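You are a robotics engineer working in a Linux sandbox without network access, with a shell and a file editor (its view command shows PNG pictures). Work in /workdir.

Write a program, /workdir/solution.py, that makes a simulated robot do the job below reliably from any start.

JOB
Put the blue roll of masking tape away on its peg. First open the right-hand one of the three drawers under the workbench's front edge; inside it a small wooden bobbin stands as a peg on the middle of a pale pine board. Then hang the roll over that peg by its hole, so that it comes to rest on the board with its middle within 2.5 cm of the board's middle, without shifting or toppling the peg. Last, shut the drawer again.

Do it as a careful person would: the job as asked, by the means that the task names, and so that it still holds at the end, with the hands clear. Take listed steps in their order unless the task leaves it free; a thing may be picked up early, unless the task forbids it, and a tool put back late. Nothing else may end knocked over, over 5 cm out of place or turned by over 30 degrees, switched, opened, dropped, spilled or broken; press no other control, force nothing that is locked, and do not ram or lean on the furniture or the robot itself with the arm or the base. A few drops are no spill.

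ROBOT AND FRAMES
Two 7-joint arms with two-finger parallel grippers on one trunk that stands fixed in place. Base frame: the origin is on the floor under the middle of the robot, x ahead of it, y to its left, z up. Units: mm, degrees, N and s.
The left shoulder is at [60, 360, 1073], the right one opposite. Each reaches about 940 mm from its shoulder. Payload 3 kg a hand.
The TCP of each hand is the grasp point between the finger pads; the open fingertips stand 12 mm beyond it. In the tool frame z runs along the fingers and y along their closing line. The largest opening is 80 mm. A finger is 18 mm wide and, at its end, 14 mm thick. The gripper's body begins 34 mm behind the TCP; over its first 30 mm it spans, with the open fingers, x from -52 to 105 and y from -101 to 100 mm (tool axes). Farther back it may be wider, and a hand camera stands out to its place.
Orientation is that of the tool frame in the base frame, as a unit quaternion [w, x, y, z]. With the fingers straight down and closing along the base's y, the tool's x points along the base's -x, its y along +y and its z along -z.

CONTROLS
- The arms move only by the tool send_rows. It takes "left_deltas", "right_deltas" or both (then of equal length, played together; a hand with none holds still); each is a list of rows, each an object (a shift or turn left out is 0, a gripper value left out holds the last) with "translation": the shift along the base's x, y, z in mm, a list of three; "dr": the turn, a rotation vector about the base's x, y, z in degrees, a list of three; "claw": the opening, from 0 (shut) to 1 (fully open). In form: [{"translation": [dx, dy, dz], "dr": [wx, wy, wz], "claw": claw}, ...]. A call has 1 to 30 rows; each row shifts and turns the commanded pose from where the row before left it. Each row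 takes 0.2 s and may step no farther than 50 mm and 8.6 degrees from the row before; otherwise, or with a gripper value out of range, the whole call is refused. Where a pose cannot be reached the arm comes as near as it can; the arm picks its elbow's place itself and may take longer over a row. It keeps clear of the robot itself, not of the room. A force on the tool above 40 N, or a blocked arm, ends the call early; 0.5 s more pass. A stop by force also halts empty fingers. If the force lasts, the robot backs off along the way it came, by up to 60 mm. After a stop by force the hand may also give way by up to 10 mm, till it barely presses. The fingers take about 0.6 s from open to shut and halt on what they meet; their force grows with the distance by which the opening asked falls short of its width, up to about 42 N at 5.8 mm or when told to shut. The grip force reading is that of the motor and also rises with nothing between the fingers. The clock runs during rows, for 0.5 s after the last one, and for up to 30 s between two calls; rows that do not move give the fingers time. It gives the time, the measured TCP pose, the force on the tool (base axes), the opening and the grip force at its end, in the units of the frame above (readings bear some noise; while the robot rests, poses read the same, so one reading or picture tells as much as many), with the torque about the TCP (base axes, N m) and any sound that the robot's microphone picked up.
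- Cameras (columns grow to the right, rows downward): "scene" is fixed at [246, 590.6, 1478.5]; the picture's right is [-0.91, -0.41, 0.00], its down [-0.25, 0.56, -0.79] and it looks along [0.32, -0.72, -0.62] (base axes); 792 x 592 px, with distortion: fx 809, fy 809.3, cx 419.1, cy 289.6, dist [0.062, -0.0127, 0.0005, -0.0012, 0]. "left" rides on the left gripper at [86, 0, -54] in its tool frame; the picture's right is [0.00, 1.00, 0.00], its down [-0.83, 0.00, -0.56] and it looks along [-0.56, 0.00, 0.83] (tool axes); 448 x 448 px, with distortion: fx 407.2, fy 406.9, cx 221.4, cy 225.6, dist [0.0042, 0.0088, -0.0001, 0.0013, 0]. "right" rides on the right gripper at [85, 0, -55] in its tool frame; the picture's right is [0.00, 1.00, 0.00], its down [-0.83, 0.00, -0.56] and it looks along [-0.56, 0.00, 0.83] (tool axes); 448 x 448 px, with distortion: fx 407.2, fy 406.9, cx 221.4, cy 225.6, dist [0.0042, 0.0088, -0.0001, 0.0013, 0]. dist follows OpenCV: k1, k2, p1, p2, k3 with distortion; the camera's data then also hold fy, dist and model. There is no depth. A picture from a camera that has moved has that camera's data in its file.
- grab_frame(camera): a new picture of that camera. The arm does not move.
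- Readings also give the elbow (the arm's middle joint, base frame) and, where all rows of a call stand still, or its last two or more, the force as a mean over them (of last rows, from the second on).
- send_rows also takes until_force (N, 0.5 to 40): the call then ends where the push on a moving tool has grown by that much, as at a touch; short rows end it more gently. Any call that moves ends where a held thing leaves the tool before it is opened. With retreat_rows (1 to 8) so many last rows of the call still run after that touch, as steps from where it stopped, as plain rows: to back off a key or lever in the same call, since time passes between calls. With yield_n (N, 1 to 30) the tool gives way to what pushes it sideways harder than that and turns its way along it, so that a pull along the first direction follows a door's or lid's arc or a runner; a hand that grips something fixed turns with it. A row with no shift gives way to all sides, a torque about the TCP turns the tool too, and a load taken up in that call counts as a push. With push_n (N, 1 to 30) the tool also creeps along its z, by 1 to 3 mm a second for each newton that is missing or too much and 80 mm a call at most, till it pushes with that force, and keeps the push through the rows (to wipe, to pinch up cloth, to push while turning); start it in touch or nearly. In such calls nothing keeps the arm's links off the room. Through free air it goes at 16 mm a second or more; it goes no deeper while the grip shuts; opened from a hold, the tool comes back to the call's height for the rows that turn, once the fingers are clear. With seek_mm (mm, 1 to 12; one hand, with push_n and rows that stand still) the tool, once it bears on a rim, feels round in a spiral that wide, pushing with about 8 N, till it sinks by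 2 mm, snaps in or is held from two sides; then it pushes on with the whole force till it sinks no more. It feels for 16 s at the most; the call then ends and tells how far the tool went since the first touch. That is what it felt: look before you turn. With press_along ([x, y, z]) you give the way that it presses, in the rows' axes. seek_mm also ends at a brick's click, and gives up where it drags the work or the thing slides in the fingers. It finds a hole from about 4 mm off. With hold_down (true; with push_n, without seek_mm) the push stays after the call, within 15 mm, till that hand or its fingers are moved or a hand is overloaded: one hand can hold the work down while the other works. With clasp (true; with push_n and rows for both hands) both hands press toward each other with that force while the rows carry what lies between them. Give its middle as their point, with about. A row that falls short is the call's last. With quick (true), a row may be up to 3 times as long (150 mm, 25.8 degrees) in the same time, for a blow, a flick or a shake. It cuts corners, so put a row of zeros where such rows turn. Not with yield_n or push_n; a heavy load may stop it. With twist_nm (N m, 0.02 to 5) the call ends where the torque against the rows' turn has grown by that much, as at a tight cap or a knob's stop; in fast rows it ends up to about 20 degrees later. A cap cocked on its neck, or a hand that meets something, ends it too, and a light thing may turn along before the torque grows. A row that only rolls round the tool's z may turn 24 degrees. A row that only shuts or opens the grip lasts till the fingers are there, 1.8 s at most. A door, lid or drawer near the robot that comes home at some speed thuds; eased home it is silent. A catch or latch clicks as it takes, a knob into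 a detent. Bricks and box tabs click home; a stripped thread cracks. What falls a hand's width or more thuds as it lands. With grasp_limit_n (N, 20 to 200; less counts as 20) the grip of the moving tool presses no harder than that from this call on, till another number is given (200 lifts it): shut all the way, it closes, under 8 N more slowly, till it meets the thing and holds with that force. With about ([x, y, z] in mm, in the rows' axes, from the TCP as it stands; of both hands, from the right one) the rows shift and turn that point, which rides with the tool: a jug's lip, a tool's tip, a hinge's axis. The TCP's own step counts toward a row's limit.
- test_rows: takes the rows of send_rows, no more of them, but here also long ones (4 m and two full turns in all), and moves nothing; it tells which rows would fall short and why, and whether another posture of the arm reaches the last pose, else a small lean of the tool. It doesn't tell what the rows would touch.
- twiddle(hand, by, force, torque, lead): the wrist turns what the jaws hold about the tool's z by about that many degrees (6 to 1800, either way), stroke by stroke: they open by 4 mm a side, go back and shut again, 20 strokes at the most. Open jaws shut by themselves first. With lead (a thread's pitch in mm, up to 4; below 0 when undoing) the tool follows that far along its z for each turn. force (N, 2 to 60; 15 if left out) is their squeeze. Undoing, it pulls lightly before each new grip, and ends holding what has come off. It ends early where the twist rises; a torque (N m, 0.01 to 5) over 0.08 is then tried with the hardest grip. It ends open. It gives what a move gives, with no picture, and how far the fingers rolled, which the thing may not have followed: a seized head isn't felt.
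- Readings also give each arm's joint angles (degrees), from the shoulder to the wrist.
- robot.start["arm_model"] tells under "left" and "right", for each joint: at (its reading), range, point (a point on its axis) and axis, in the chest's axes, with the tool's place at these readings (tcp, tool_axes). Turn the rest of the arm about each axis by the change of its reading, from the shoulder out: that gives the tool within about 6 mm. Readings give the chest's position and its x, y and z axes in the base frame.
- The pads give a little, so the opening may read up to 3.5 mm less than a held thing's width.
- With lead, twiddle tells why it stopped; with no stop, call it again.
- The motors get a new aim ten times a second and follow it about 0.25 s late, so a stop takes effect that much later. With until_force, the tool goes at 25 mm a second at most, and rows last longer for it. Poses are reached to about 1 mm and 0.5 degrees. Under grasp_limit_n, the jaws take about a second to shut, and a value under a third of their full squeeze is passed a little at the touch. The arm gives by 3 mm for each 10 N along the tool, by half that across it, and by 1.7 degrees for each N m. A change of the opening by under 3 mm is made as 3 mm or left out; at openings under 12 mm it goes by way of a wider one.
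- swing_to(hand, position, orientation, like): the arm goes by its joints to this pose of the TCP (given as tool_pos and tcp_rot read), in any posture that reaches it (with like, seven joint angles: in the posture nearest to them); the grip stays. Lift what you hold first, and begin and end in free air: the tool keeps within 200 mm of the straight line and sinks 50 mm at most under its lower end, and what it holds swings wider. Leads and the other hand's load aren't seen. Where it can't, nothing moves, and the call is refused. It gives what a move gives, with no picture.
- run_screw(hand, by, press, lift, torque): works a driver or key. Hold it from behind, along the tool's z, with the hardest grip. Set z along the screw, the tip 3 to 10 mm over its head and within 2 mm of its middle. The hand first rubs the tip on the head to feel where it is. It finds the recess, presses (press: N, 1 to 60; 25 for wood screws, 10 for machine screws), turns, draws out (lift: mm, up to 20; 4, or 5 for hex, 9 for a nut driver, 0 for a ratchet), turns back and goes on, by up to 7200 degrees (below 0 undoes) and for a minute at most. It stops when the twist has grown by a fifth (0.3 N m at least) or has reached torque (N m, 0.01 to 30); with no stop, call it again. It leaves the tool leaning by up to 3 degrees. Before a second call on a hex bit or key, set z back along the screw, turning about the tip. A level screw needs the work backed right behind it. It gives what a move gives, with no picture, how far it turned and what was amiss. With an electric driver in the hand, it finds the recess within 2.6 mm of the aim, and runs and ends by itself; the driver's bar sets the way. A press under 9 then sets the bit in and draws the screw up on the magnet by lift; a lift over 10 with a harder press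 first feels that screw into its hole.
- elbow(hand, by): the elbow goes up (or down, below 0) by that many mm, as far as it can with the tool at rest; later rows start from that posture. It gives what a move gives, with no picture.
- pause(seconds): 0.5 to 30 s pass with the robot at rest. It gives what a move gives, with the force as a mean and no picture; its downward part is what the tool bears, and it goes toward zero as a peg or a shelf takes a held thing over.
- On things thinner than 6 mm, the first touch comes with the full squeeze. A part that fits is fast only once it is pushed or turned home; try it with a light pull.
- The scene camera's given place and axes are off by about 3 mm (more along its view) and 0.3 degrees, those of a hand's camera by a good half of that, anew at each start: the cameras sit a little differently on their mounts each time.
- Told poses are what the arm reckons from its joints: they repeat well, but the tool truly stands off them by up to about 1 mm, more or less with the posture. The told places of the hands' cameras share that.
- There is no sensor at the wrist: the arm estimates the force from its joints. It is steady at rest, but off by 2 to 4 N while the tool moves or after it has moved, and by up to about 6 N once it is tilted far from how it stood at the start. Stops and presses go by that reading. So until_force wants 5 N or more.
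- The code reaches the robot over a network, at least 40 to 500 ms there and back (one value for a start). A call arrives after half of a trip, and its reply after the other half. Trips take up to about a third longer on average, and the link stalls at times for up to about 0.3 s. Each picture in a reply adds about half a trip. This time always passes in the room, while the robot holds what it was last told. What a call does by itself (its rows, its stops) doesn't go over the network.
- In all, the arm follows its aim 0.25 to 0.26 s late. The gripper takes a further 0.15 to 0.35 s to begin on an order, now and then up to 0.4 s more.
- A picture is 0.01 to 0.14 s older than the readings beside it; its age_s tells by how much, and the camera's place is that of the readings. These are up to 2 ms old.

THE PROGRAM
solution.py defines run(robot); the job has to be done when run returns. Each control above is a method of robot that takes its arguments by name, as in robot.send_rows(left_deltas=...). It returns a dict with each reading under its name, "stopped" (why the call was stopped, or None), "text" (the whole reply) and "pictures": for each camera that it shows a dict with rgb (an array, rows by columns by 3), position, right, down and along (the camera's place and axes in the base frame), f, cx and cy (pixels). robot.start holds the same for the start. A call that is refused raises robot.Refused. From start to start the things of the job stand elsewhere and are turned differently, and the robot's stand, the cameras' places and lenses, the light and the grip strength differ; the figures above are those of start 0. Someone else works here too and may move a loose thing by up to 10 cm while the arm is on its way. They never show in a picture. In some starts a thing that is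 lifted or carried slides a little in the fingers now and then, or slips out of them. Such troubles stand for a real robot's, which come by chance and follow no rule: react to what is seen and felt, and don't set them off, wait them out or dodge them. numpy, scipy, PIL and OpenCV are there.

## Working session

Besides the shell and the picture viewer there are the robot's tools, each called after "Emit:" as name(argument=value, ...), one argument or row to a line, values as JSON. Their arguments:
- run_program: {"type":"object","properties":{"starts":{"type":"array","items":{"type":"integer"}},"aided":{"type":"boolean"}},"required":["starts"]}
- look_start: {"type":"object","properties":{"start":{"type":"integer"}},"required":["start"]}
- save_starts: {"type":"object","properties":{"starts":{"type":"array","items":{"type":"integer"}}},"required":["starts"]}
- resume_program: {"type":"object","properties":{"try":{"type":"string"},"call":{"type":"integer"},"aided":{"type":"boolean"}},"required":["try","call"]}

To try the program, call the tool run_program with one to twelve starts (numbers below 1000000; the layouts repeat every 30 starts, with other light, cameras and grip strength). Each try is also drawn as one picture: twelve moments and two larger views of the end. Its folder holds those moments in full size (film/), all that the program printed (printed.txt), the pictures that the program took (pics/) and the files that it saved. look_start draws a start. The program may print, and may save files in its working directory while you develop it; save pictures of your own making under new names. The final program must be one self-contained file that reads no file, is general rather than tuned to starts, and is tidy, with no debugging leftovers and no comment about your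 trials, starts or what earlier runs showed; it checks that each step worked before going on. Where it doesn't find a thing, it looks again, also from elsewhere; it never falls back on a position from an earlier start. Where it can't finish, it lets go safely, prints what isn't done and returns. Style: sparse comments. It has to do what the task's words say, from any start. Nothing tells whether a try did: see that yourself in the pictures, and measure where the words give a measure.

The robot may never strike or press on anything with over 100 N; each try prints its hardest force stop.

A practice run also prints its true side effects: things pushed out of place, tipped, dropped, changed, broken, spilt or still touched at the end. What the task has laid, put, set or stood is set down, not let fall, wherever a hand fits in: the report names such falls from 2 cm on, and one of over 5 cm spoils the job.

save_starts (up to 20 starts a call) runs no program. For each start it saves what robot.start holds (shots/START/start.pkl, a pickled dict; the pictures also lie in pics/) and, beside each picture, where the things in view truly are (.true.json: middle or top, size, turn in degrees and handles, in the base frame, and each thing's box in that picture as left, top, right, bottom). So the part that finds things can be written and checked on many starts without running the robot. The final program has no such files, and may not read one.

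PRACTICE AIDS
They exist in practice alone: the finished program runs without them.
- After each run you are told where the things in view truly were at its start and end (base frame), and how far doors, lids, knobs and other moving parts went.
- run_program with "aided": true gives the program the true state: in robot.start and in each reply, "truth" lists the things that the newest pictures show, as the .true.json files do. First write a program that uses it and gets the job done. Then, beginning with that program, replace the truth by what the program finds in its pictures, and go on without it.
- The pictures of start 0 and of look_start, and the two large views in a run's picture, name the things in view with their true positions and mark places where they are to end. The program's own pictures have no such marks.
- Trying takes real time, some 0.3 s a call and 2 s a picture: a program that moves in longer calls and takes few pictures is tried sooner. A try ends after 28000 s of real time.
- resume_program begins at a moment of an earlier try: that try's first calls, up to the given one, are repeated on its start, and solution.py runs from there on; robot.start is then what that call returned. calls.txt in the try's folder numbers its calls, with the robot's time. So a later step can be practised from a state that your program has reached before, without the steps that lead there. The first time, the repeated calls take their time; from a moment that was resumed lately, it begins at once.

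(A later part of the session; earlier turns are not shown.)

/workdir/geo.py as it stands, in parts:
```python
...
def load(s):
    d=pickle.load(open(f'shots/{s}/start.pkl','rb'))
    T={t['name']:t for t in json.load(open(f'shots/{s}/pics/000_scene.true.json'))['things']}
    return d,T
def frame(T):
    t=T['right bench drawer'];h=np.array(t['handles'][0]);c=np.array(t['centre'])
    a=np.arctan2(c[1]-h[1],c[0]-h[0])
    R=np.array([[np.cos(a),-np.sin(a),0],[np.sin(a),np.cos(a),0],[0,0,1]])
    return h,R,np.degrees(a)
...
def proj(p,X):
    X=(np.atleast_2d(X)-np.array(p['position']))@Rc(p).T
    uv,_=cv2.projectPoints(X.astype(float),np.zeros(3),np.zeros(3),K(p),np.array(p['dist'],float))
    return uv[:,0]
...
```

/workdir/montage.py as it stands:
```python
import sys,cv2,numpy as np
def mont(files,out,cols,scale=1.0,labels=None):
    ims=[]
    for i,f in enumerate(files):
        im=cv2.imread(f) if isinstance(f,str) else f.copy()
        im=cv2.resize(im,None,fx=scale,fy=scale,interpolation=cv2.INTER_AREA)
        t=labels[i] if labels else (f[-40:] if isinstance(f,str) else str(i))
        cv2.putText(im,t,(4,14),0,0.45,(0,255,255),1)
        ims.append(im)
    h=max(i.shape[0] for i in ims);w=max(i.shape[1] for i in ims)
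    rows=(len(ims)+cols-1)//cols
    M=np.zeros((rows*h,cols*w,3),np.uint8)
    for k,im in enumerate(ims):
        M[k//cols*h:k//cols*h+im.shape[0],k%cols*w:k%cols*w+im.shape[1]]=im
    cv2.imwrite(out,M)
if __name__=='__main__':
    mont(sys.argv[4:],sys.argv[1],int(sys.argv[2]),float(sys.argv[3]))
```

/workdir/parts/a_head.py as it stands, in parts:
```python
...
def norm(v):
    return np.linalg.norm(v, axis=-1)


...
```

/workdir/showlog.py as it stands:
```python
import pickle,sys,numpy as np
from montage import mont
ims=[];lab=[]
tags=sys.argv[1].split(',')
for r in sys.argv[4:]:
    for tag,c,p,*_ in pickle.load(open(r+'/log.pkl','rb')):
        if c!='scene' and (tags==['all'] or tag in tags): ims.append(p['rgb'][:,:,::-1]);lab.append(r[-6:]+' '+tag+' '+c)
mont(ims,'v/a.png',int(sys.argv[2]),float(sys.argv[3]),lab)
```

View /workdir/v/a.png

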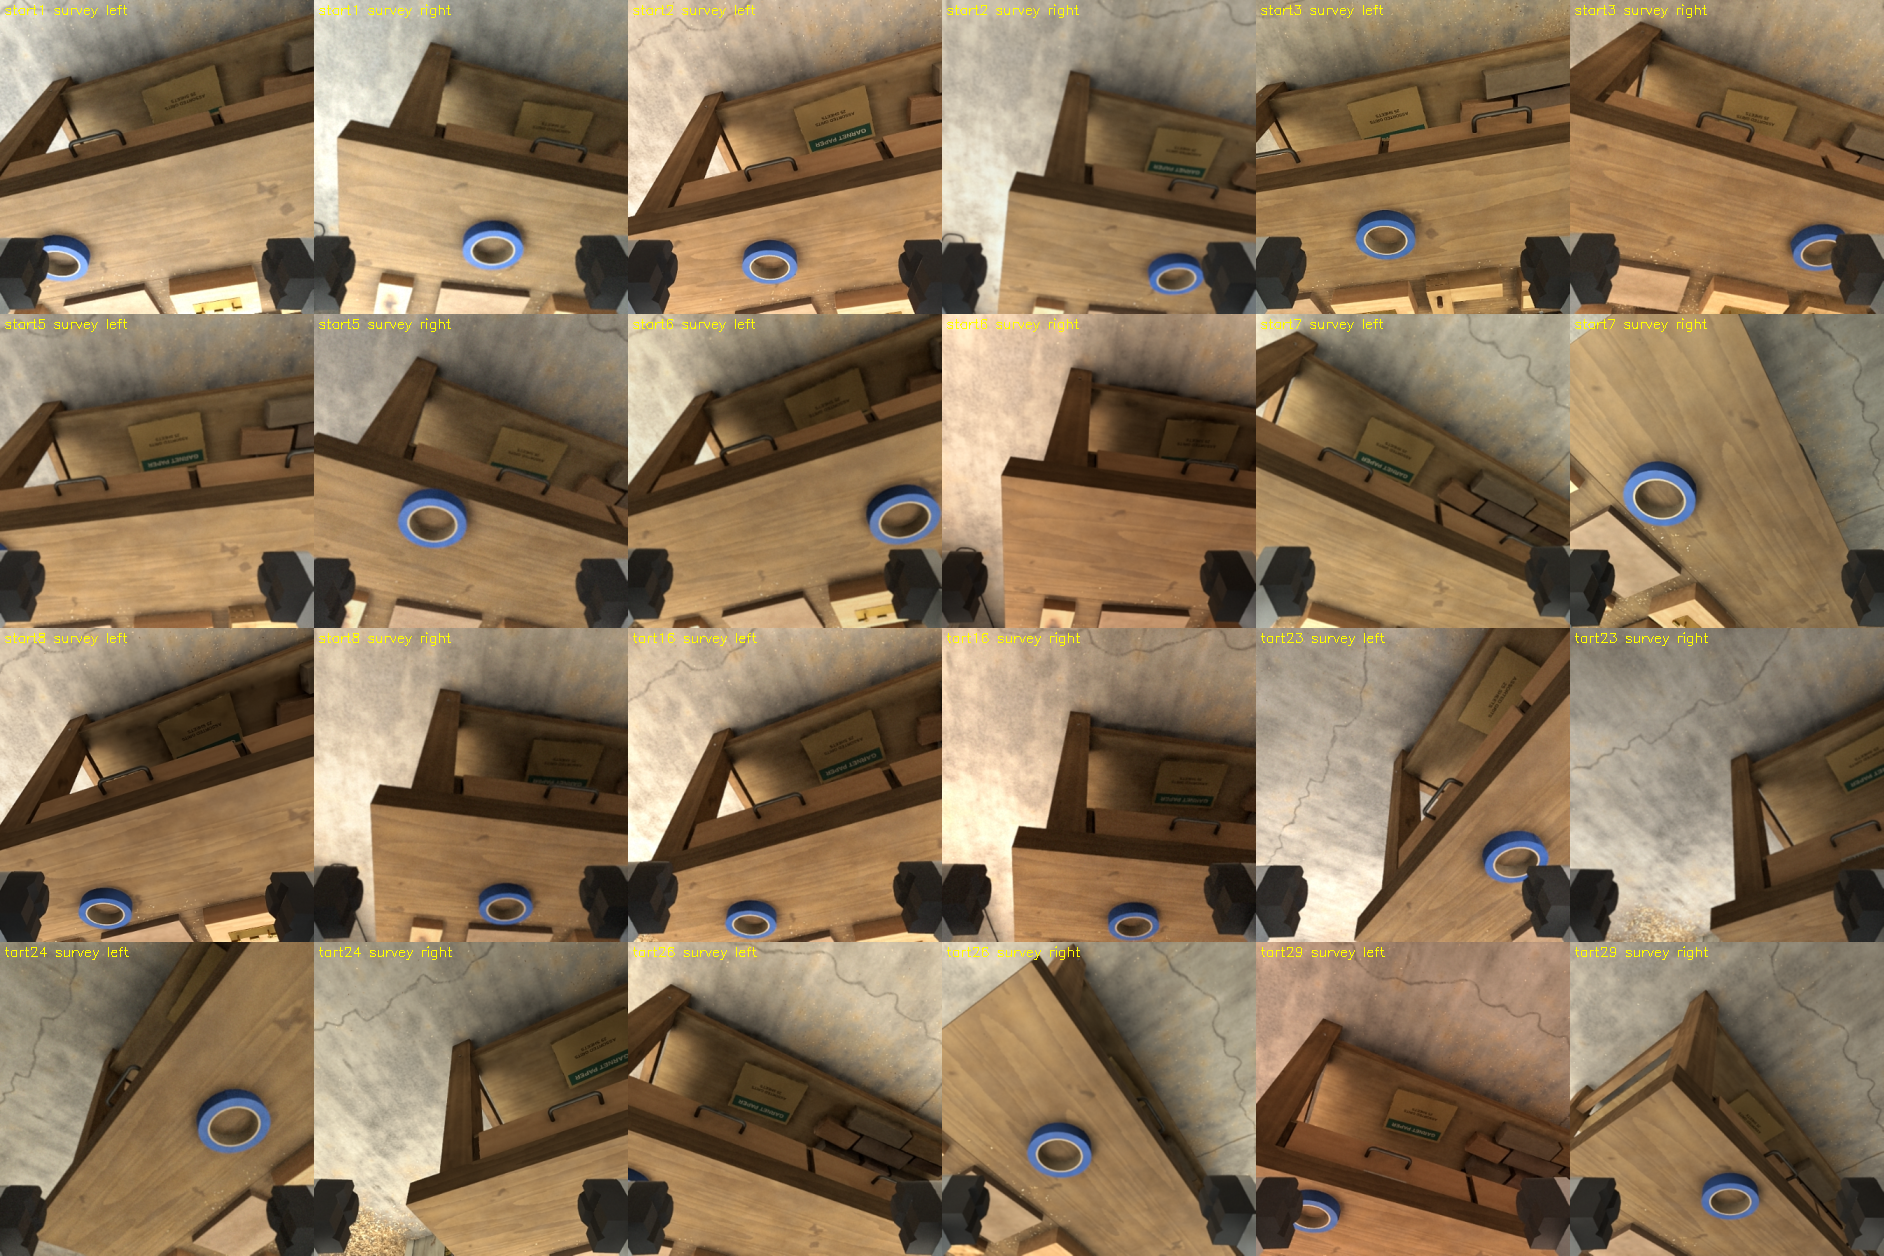

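```bash
cd /workdir && python showlog.py inside 6 0.7 runs/005_start{1,2,3,5,6,7,8,16,23,24,26,29}; cp v/a.png v/b.png; python showlog.py handle0,close 6 0.7 runs/005_start{1,2,3,5,6,7,8,16,23,24,26,29}
```

```text
(no output)
```

View /workdir/v/b.png

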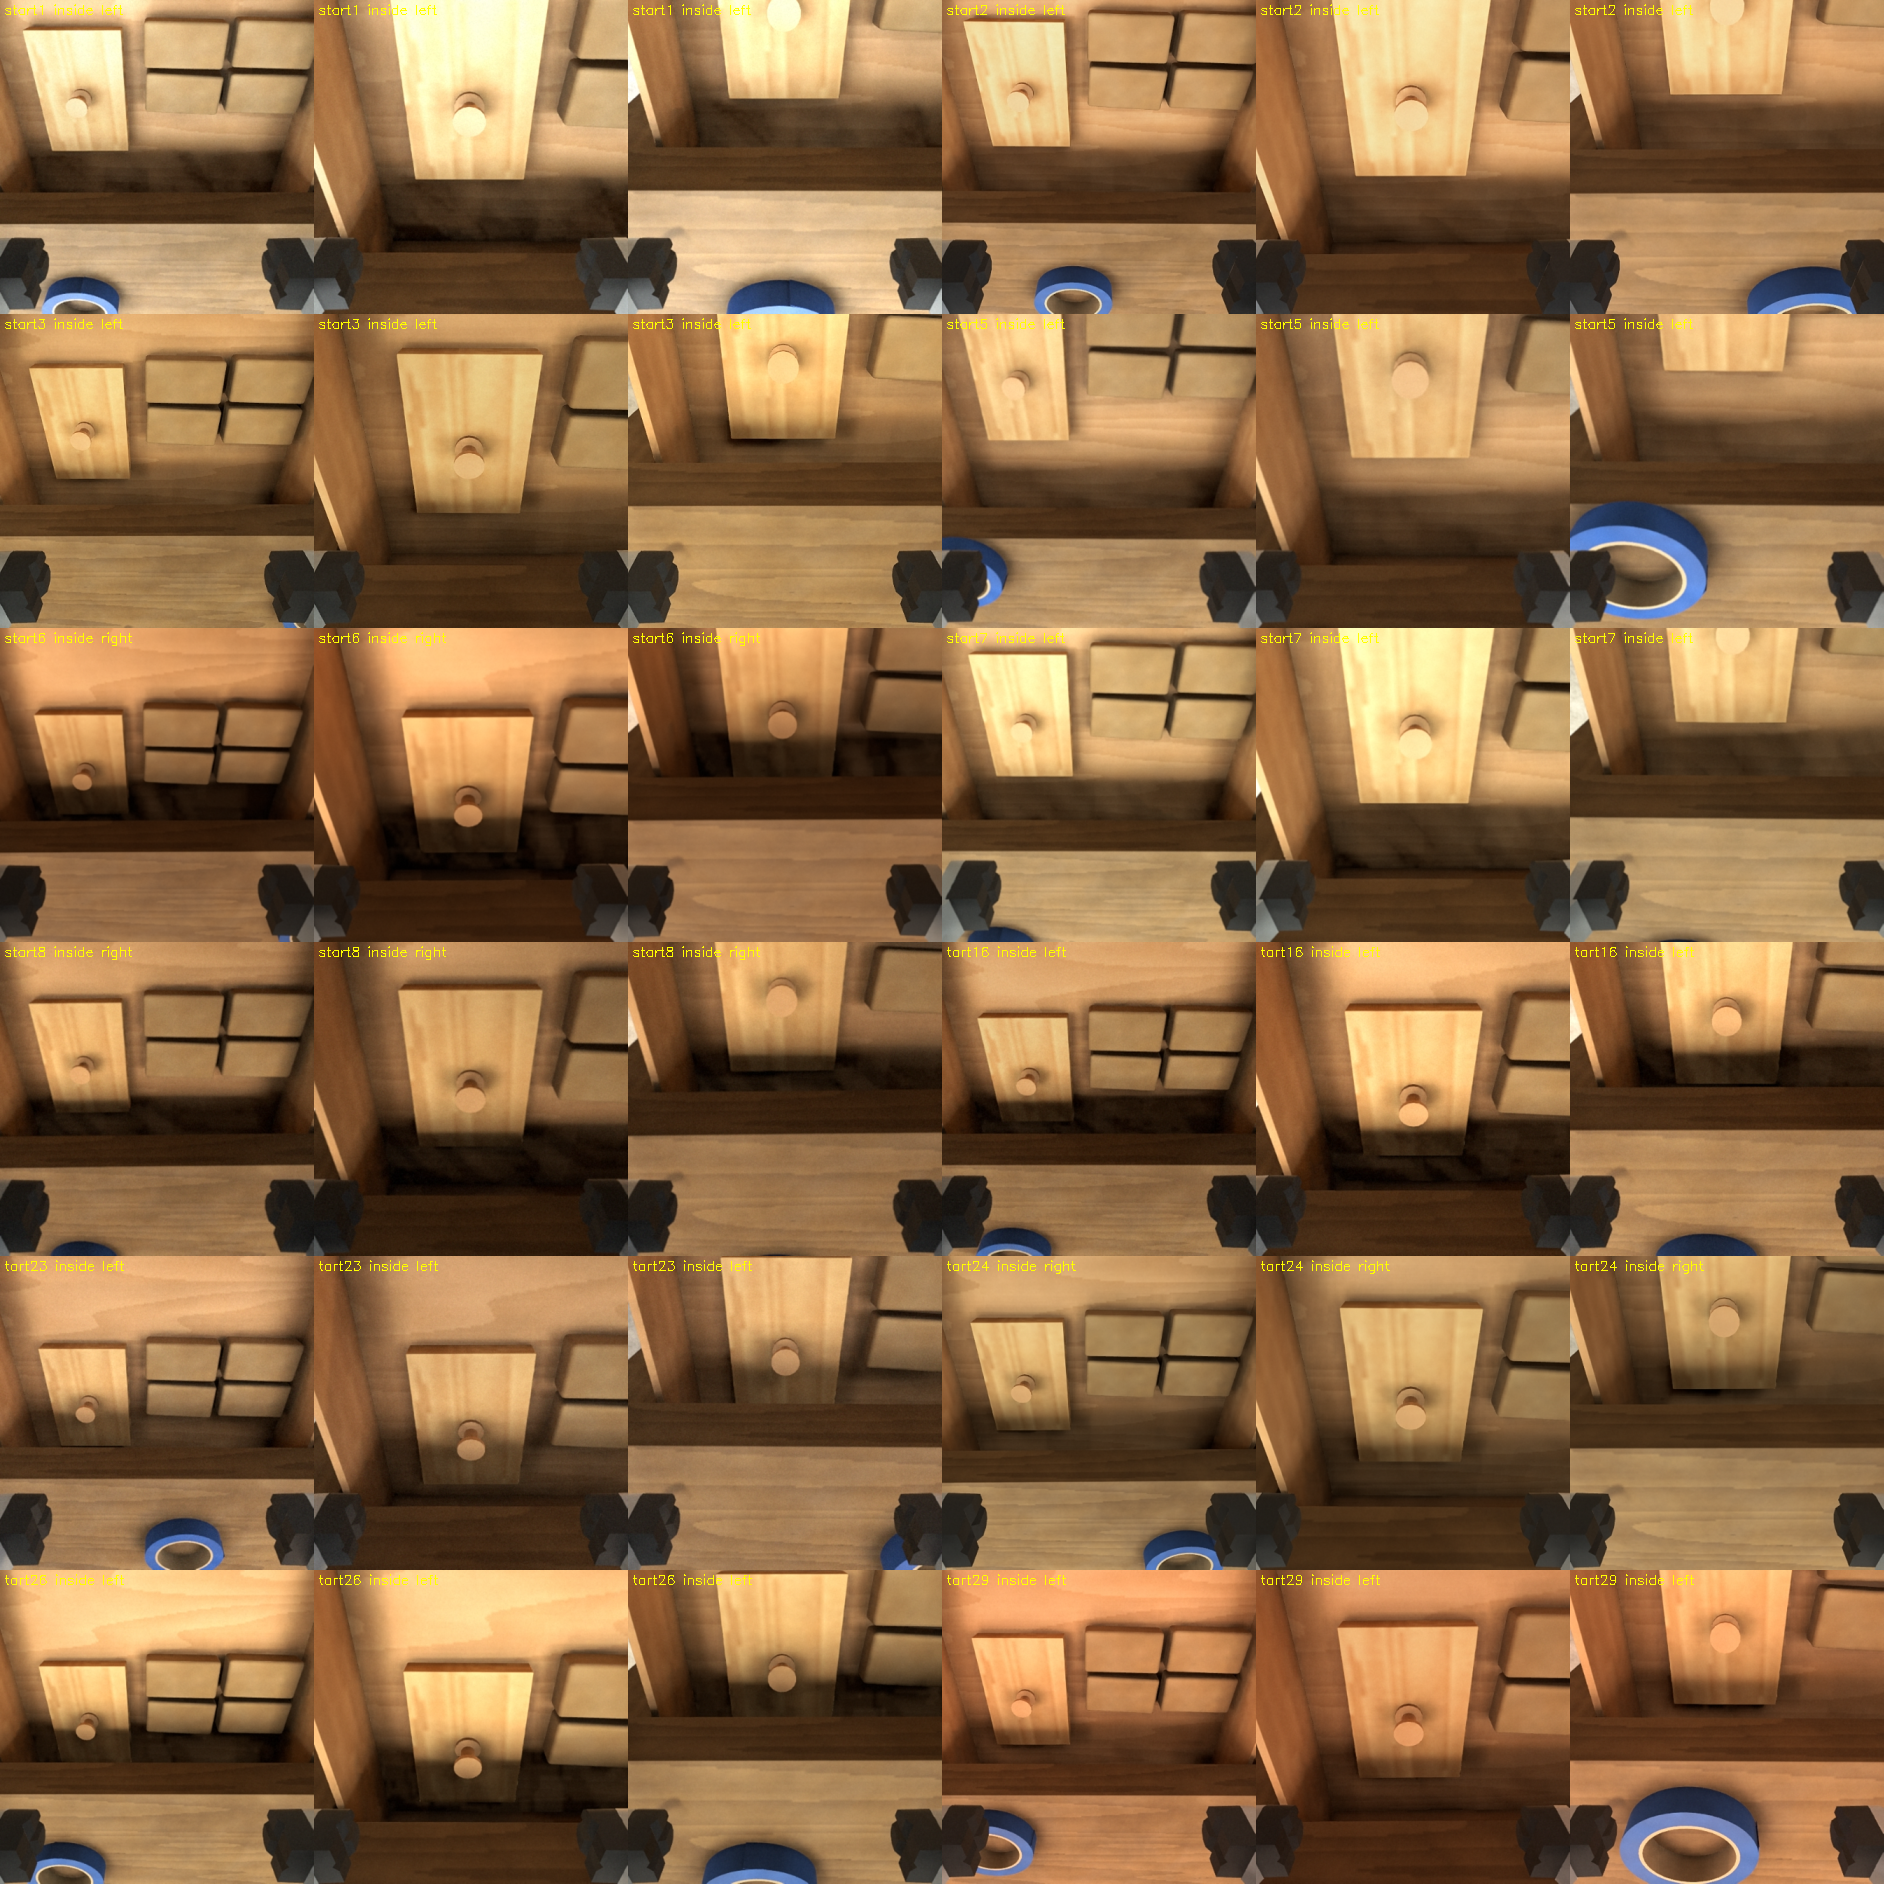

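View /workdir/v/a.png

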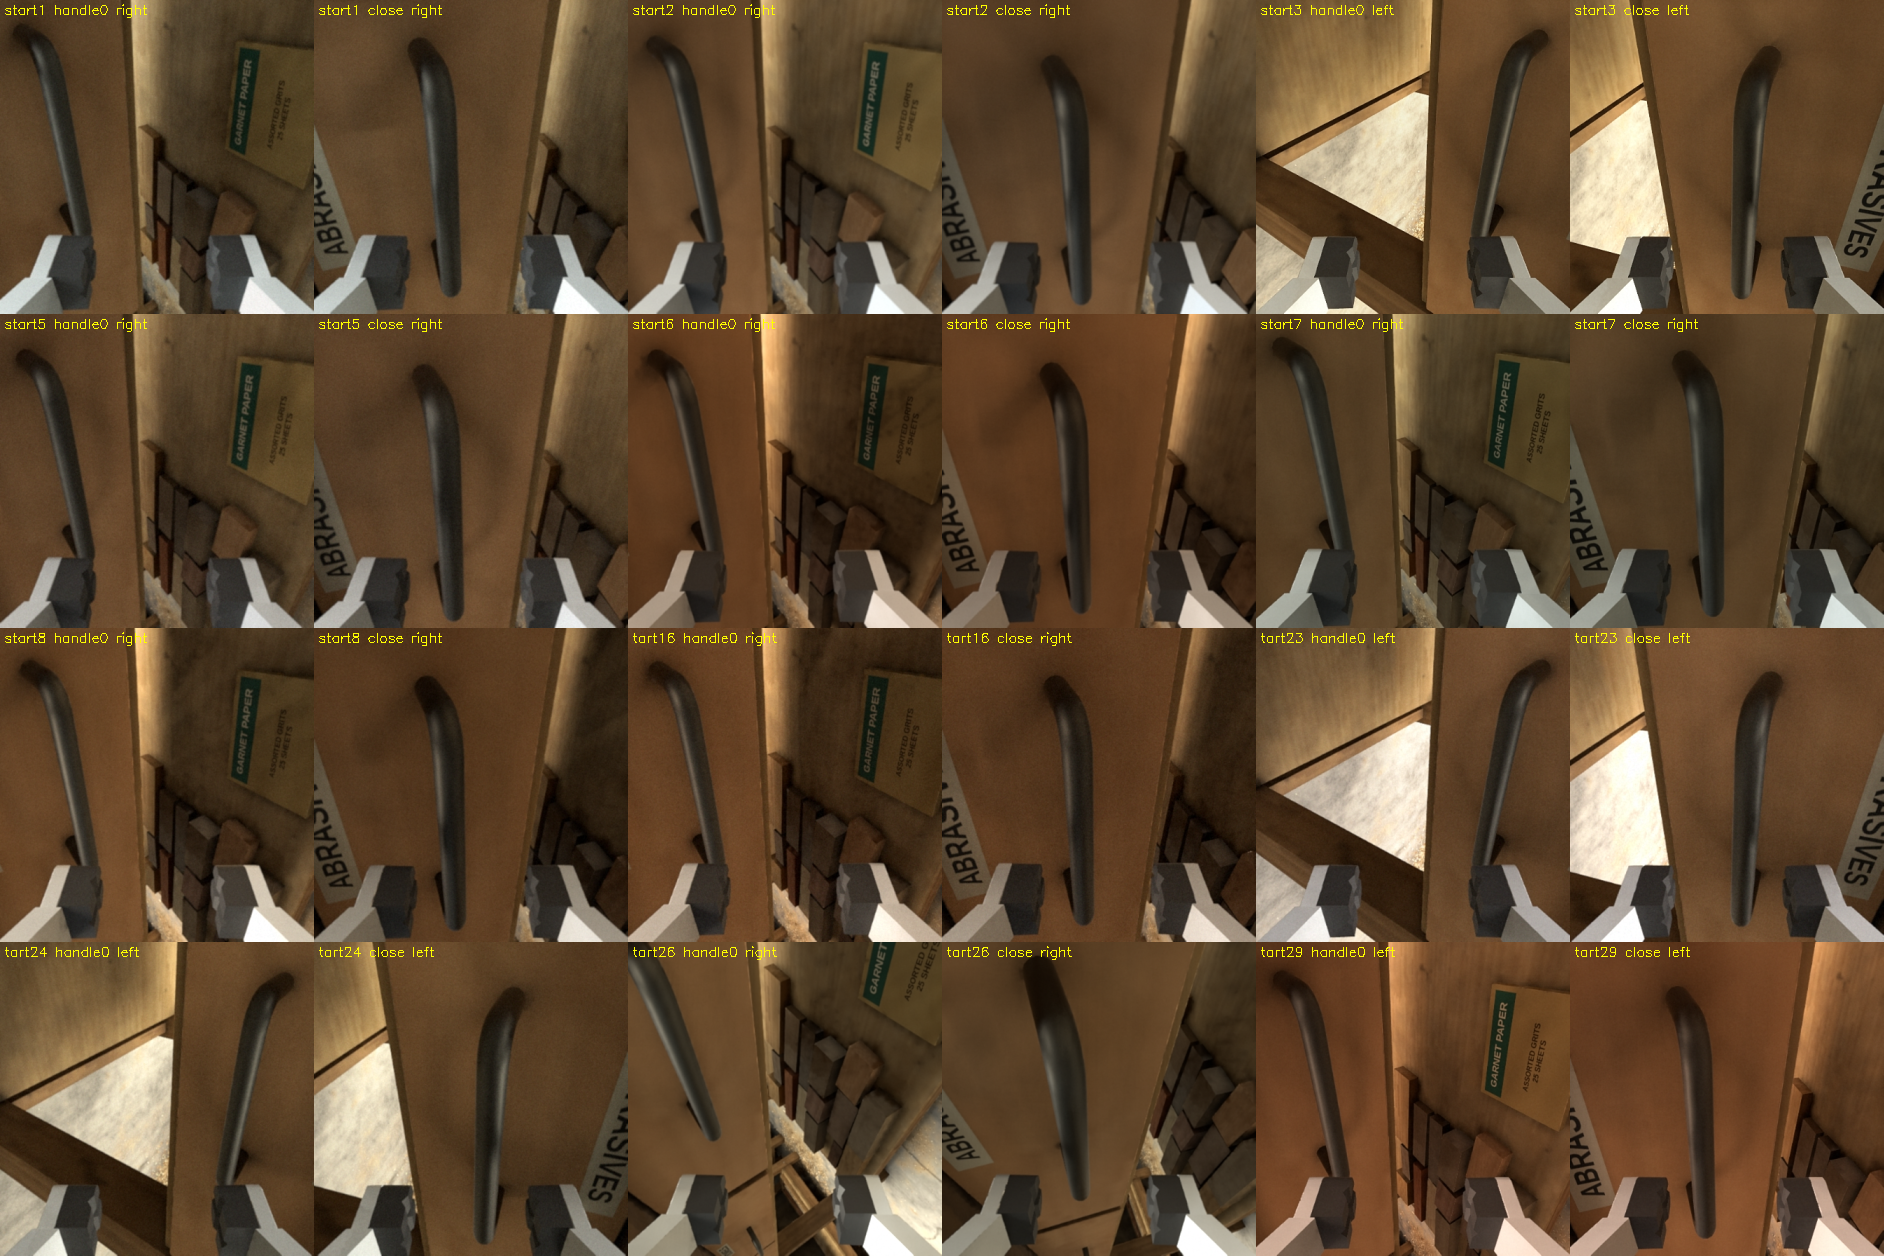

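```bash
cd /workdir && python showlog.py roll,roll2,gripped,lifted,carried,over,down,placed 8 0.55 runs/005_start{1,2,5,7,8,29}
```

```text
(no output)
```

View /workdir/v/a.png

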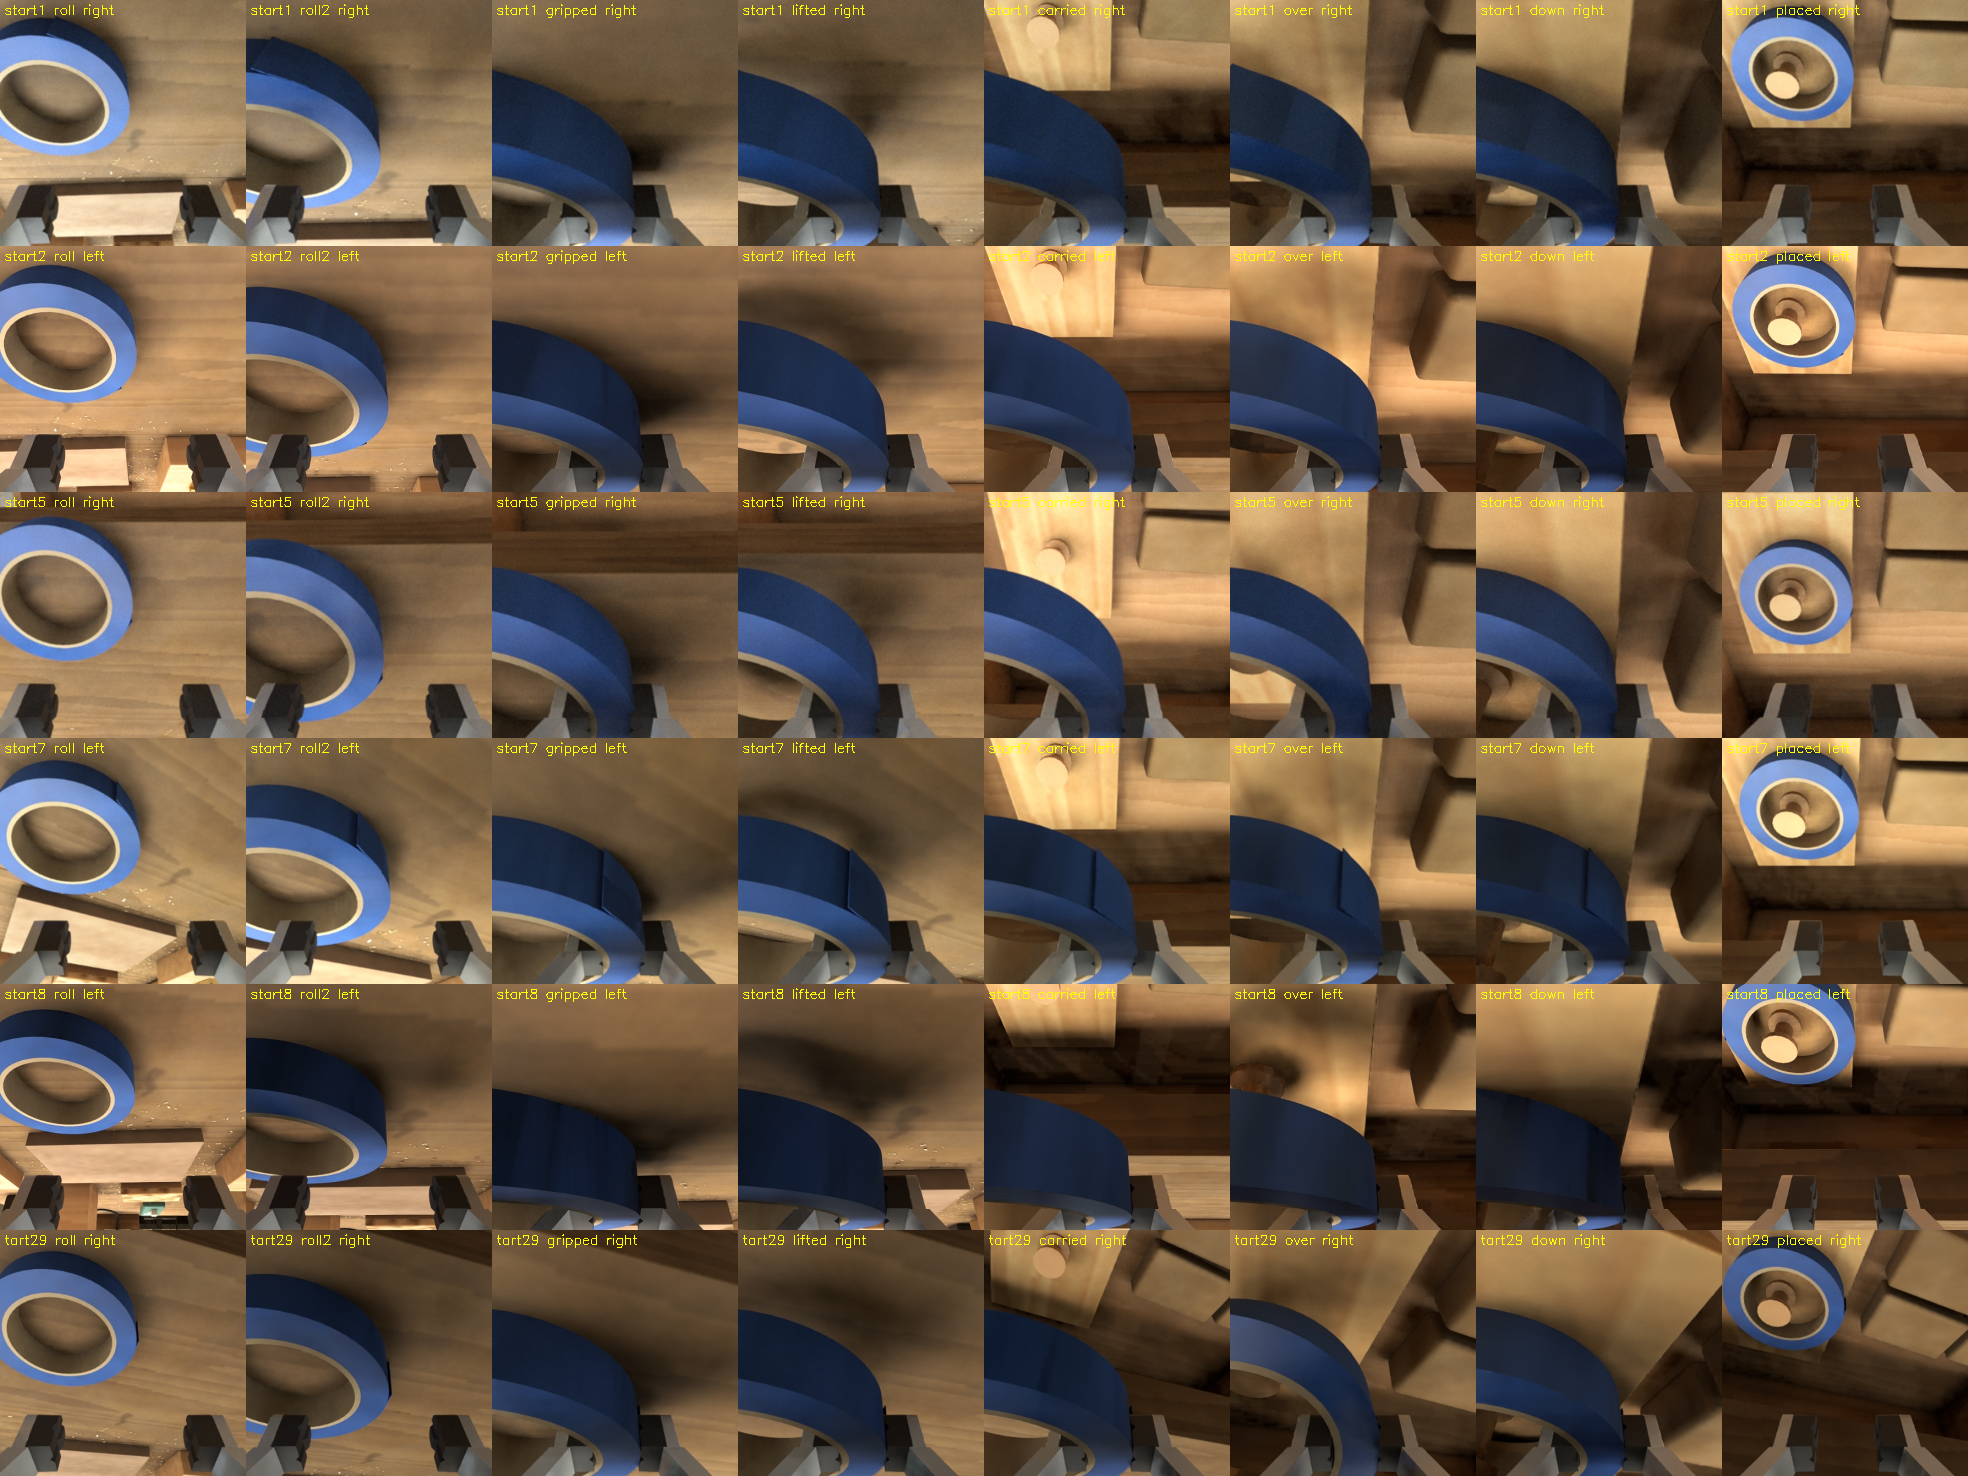

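```bash
cd /workdir && cat > ov.py <<'EOF'
import pickle,sys,numpy as np,cv2,geo
from montage import mont
segs=[((-6,-400,138),(-6,900,138)),((-6,-400,78),(-6,900,78)),((-6,-400,138),(400,-400,138)),((-6,-400,138),(-6,-400,78)),
((33,-240,-50),(33,240,-50)),((33,-240,-50),(33,-240,70)),((33,240,-50),(33,240,70)),((33,260,-50),(33,260,70)),((33,260,-50),(33,740,-50)),
((33,-260,-700),(33,-260,70)),((33,-350,-700),(33,-350,70)),((0,-55,0),(0,55,0)),((0,-55,0),(33,-55,0)),((0,55,0),(33,55,0))]
ims=[]
for s,c in ((1,'right'),(24,'right'),(29,'left'),(2,'left')):
    L=pickle.load(open(f'runs/005_start{s}/log.pkl','rb'))
    for tag,cam,p,T,r in L:
        if tag=='survey' and cam==c:
            h,R,a=geo.frame(T)
            im=cv2.resize(p['rgb'][:,:,::-1],None,fx=2,fy=2,interpolation=cv2.INTER_CUBIC)
            im=(255*(im/255.)**0.6).astype(np.uint8)
            for A,B in segs:
                uv=geo.proj(p,np.linspace(A,B,int(np.linalg.norm(np.subtract(A,B))/10)+1)@R.T+h)
                for u in uv:
                    if abs(u).max()<2000: cv2.circle(im,tuple(((u*2+0.5)*16).astype(int)),14,(0,255,0),-1,cv2.LINE_AA,4)
            ims.append(im)
mont(ims,'v/a.png',2)
EOF
python ov.py
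```

```text
(no output)
```

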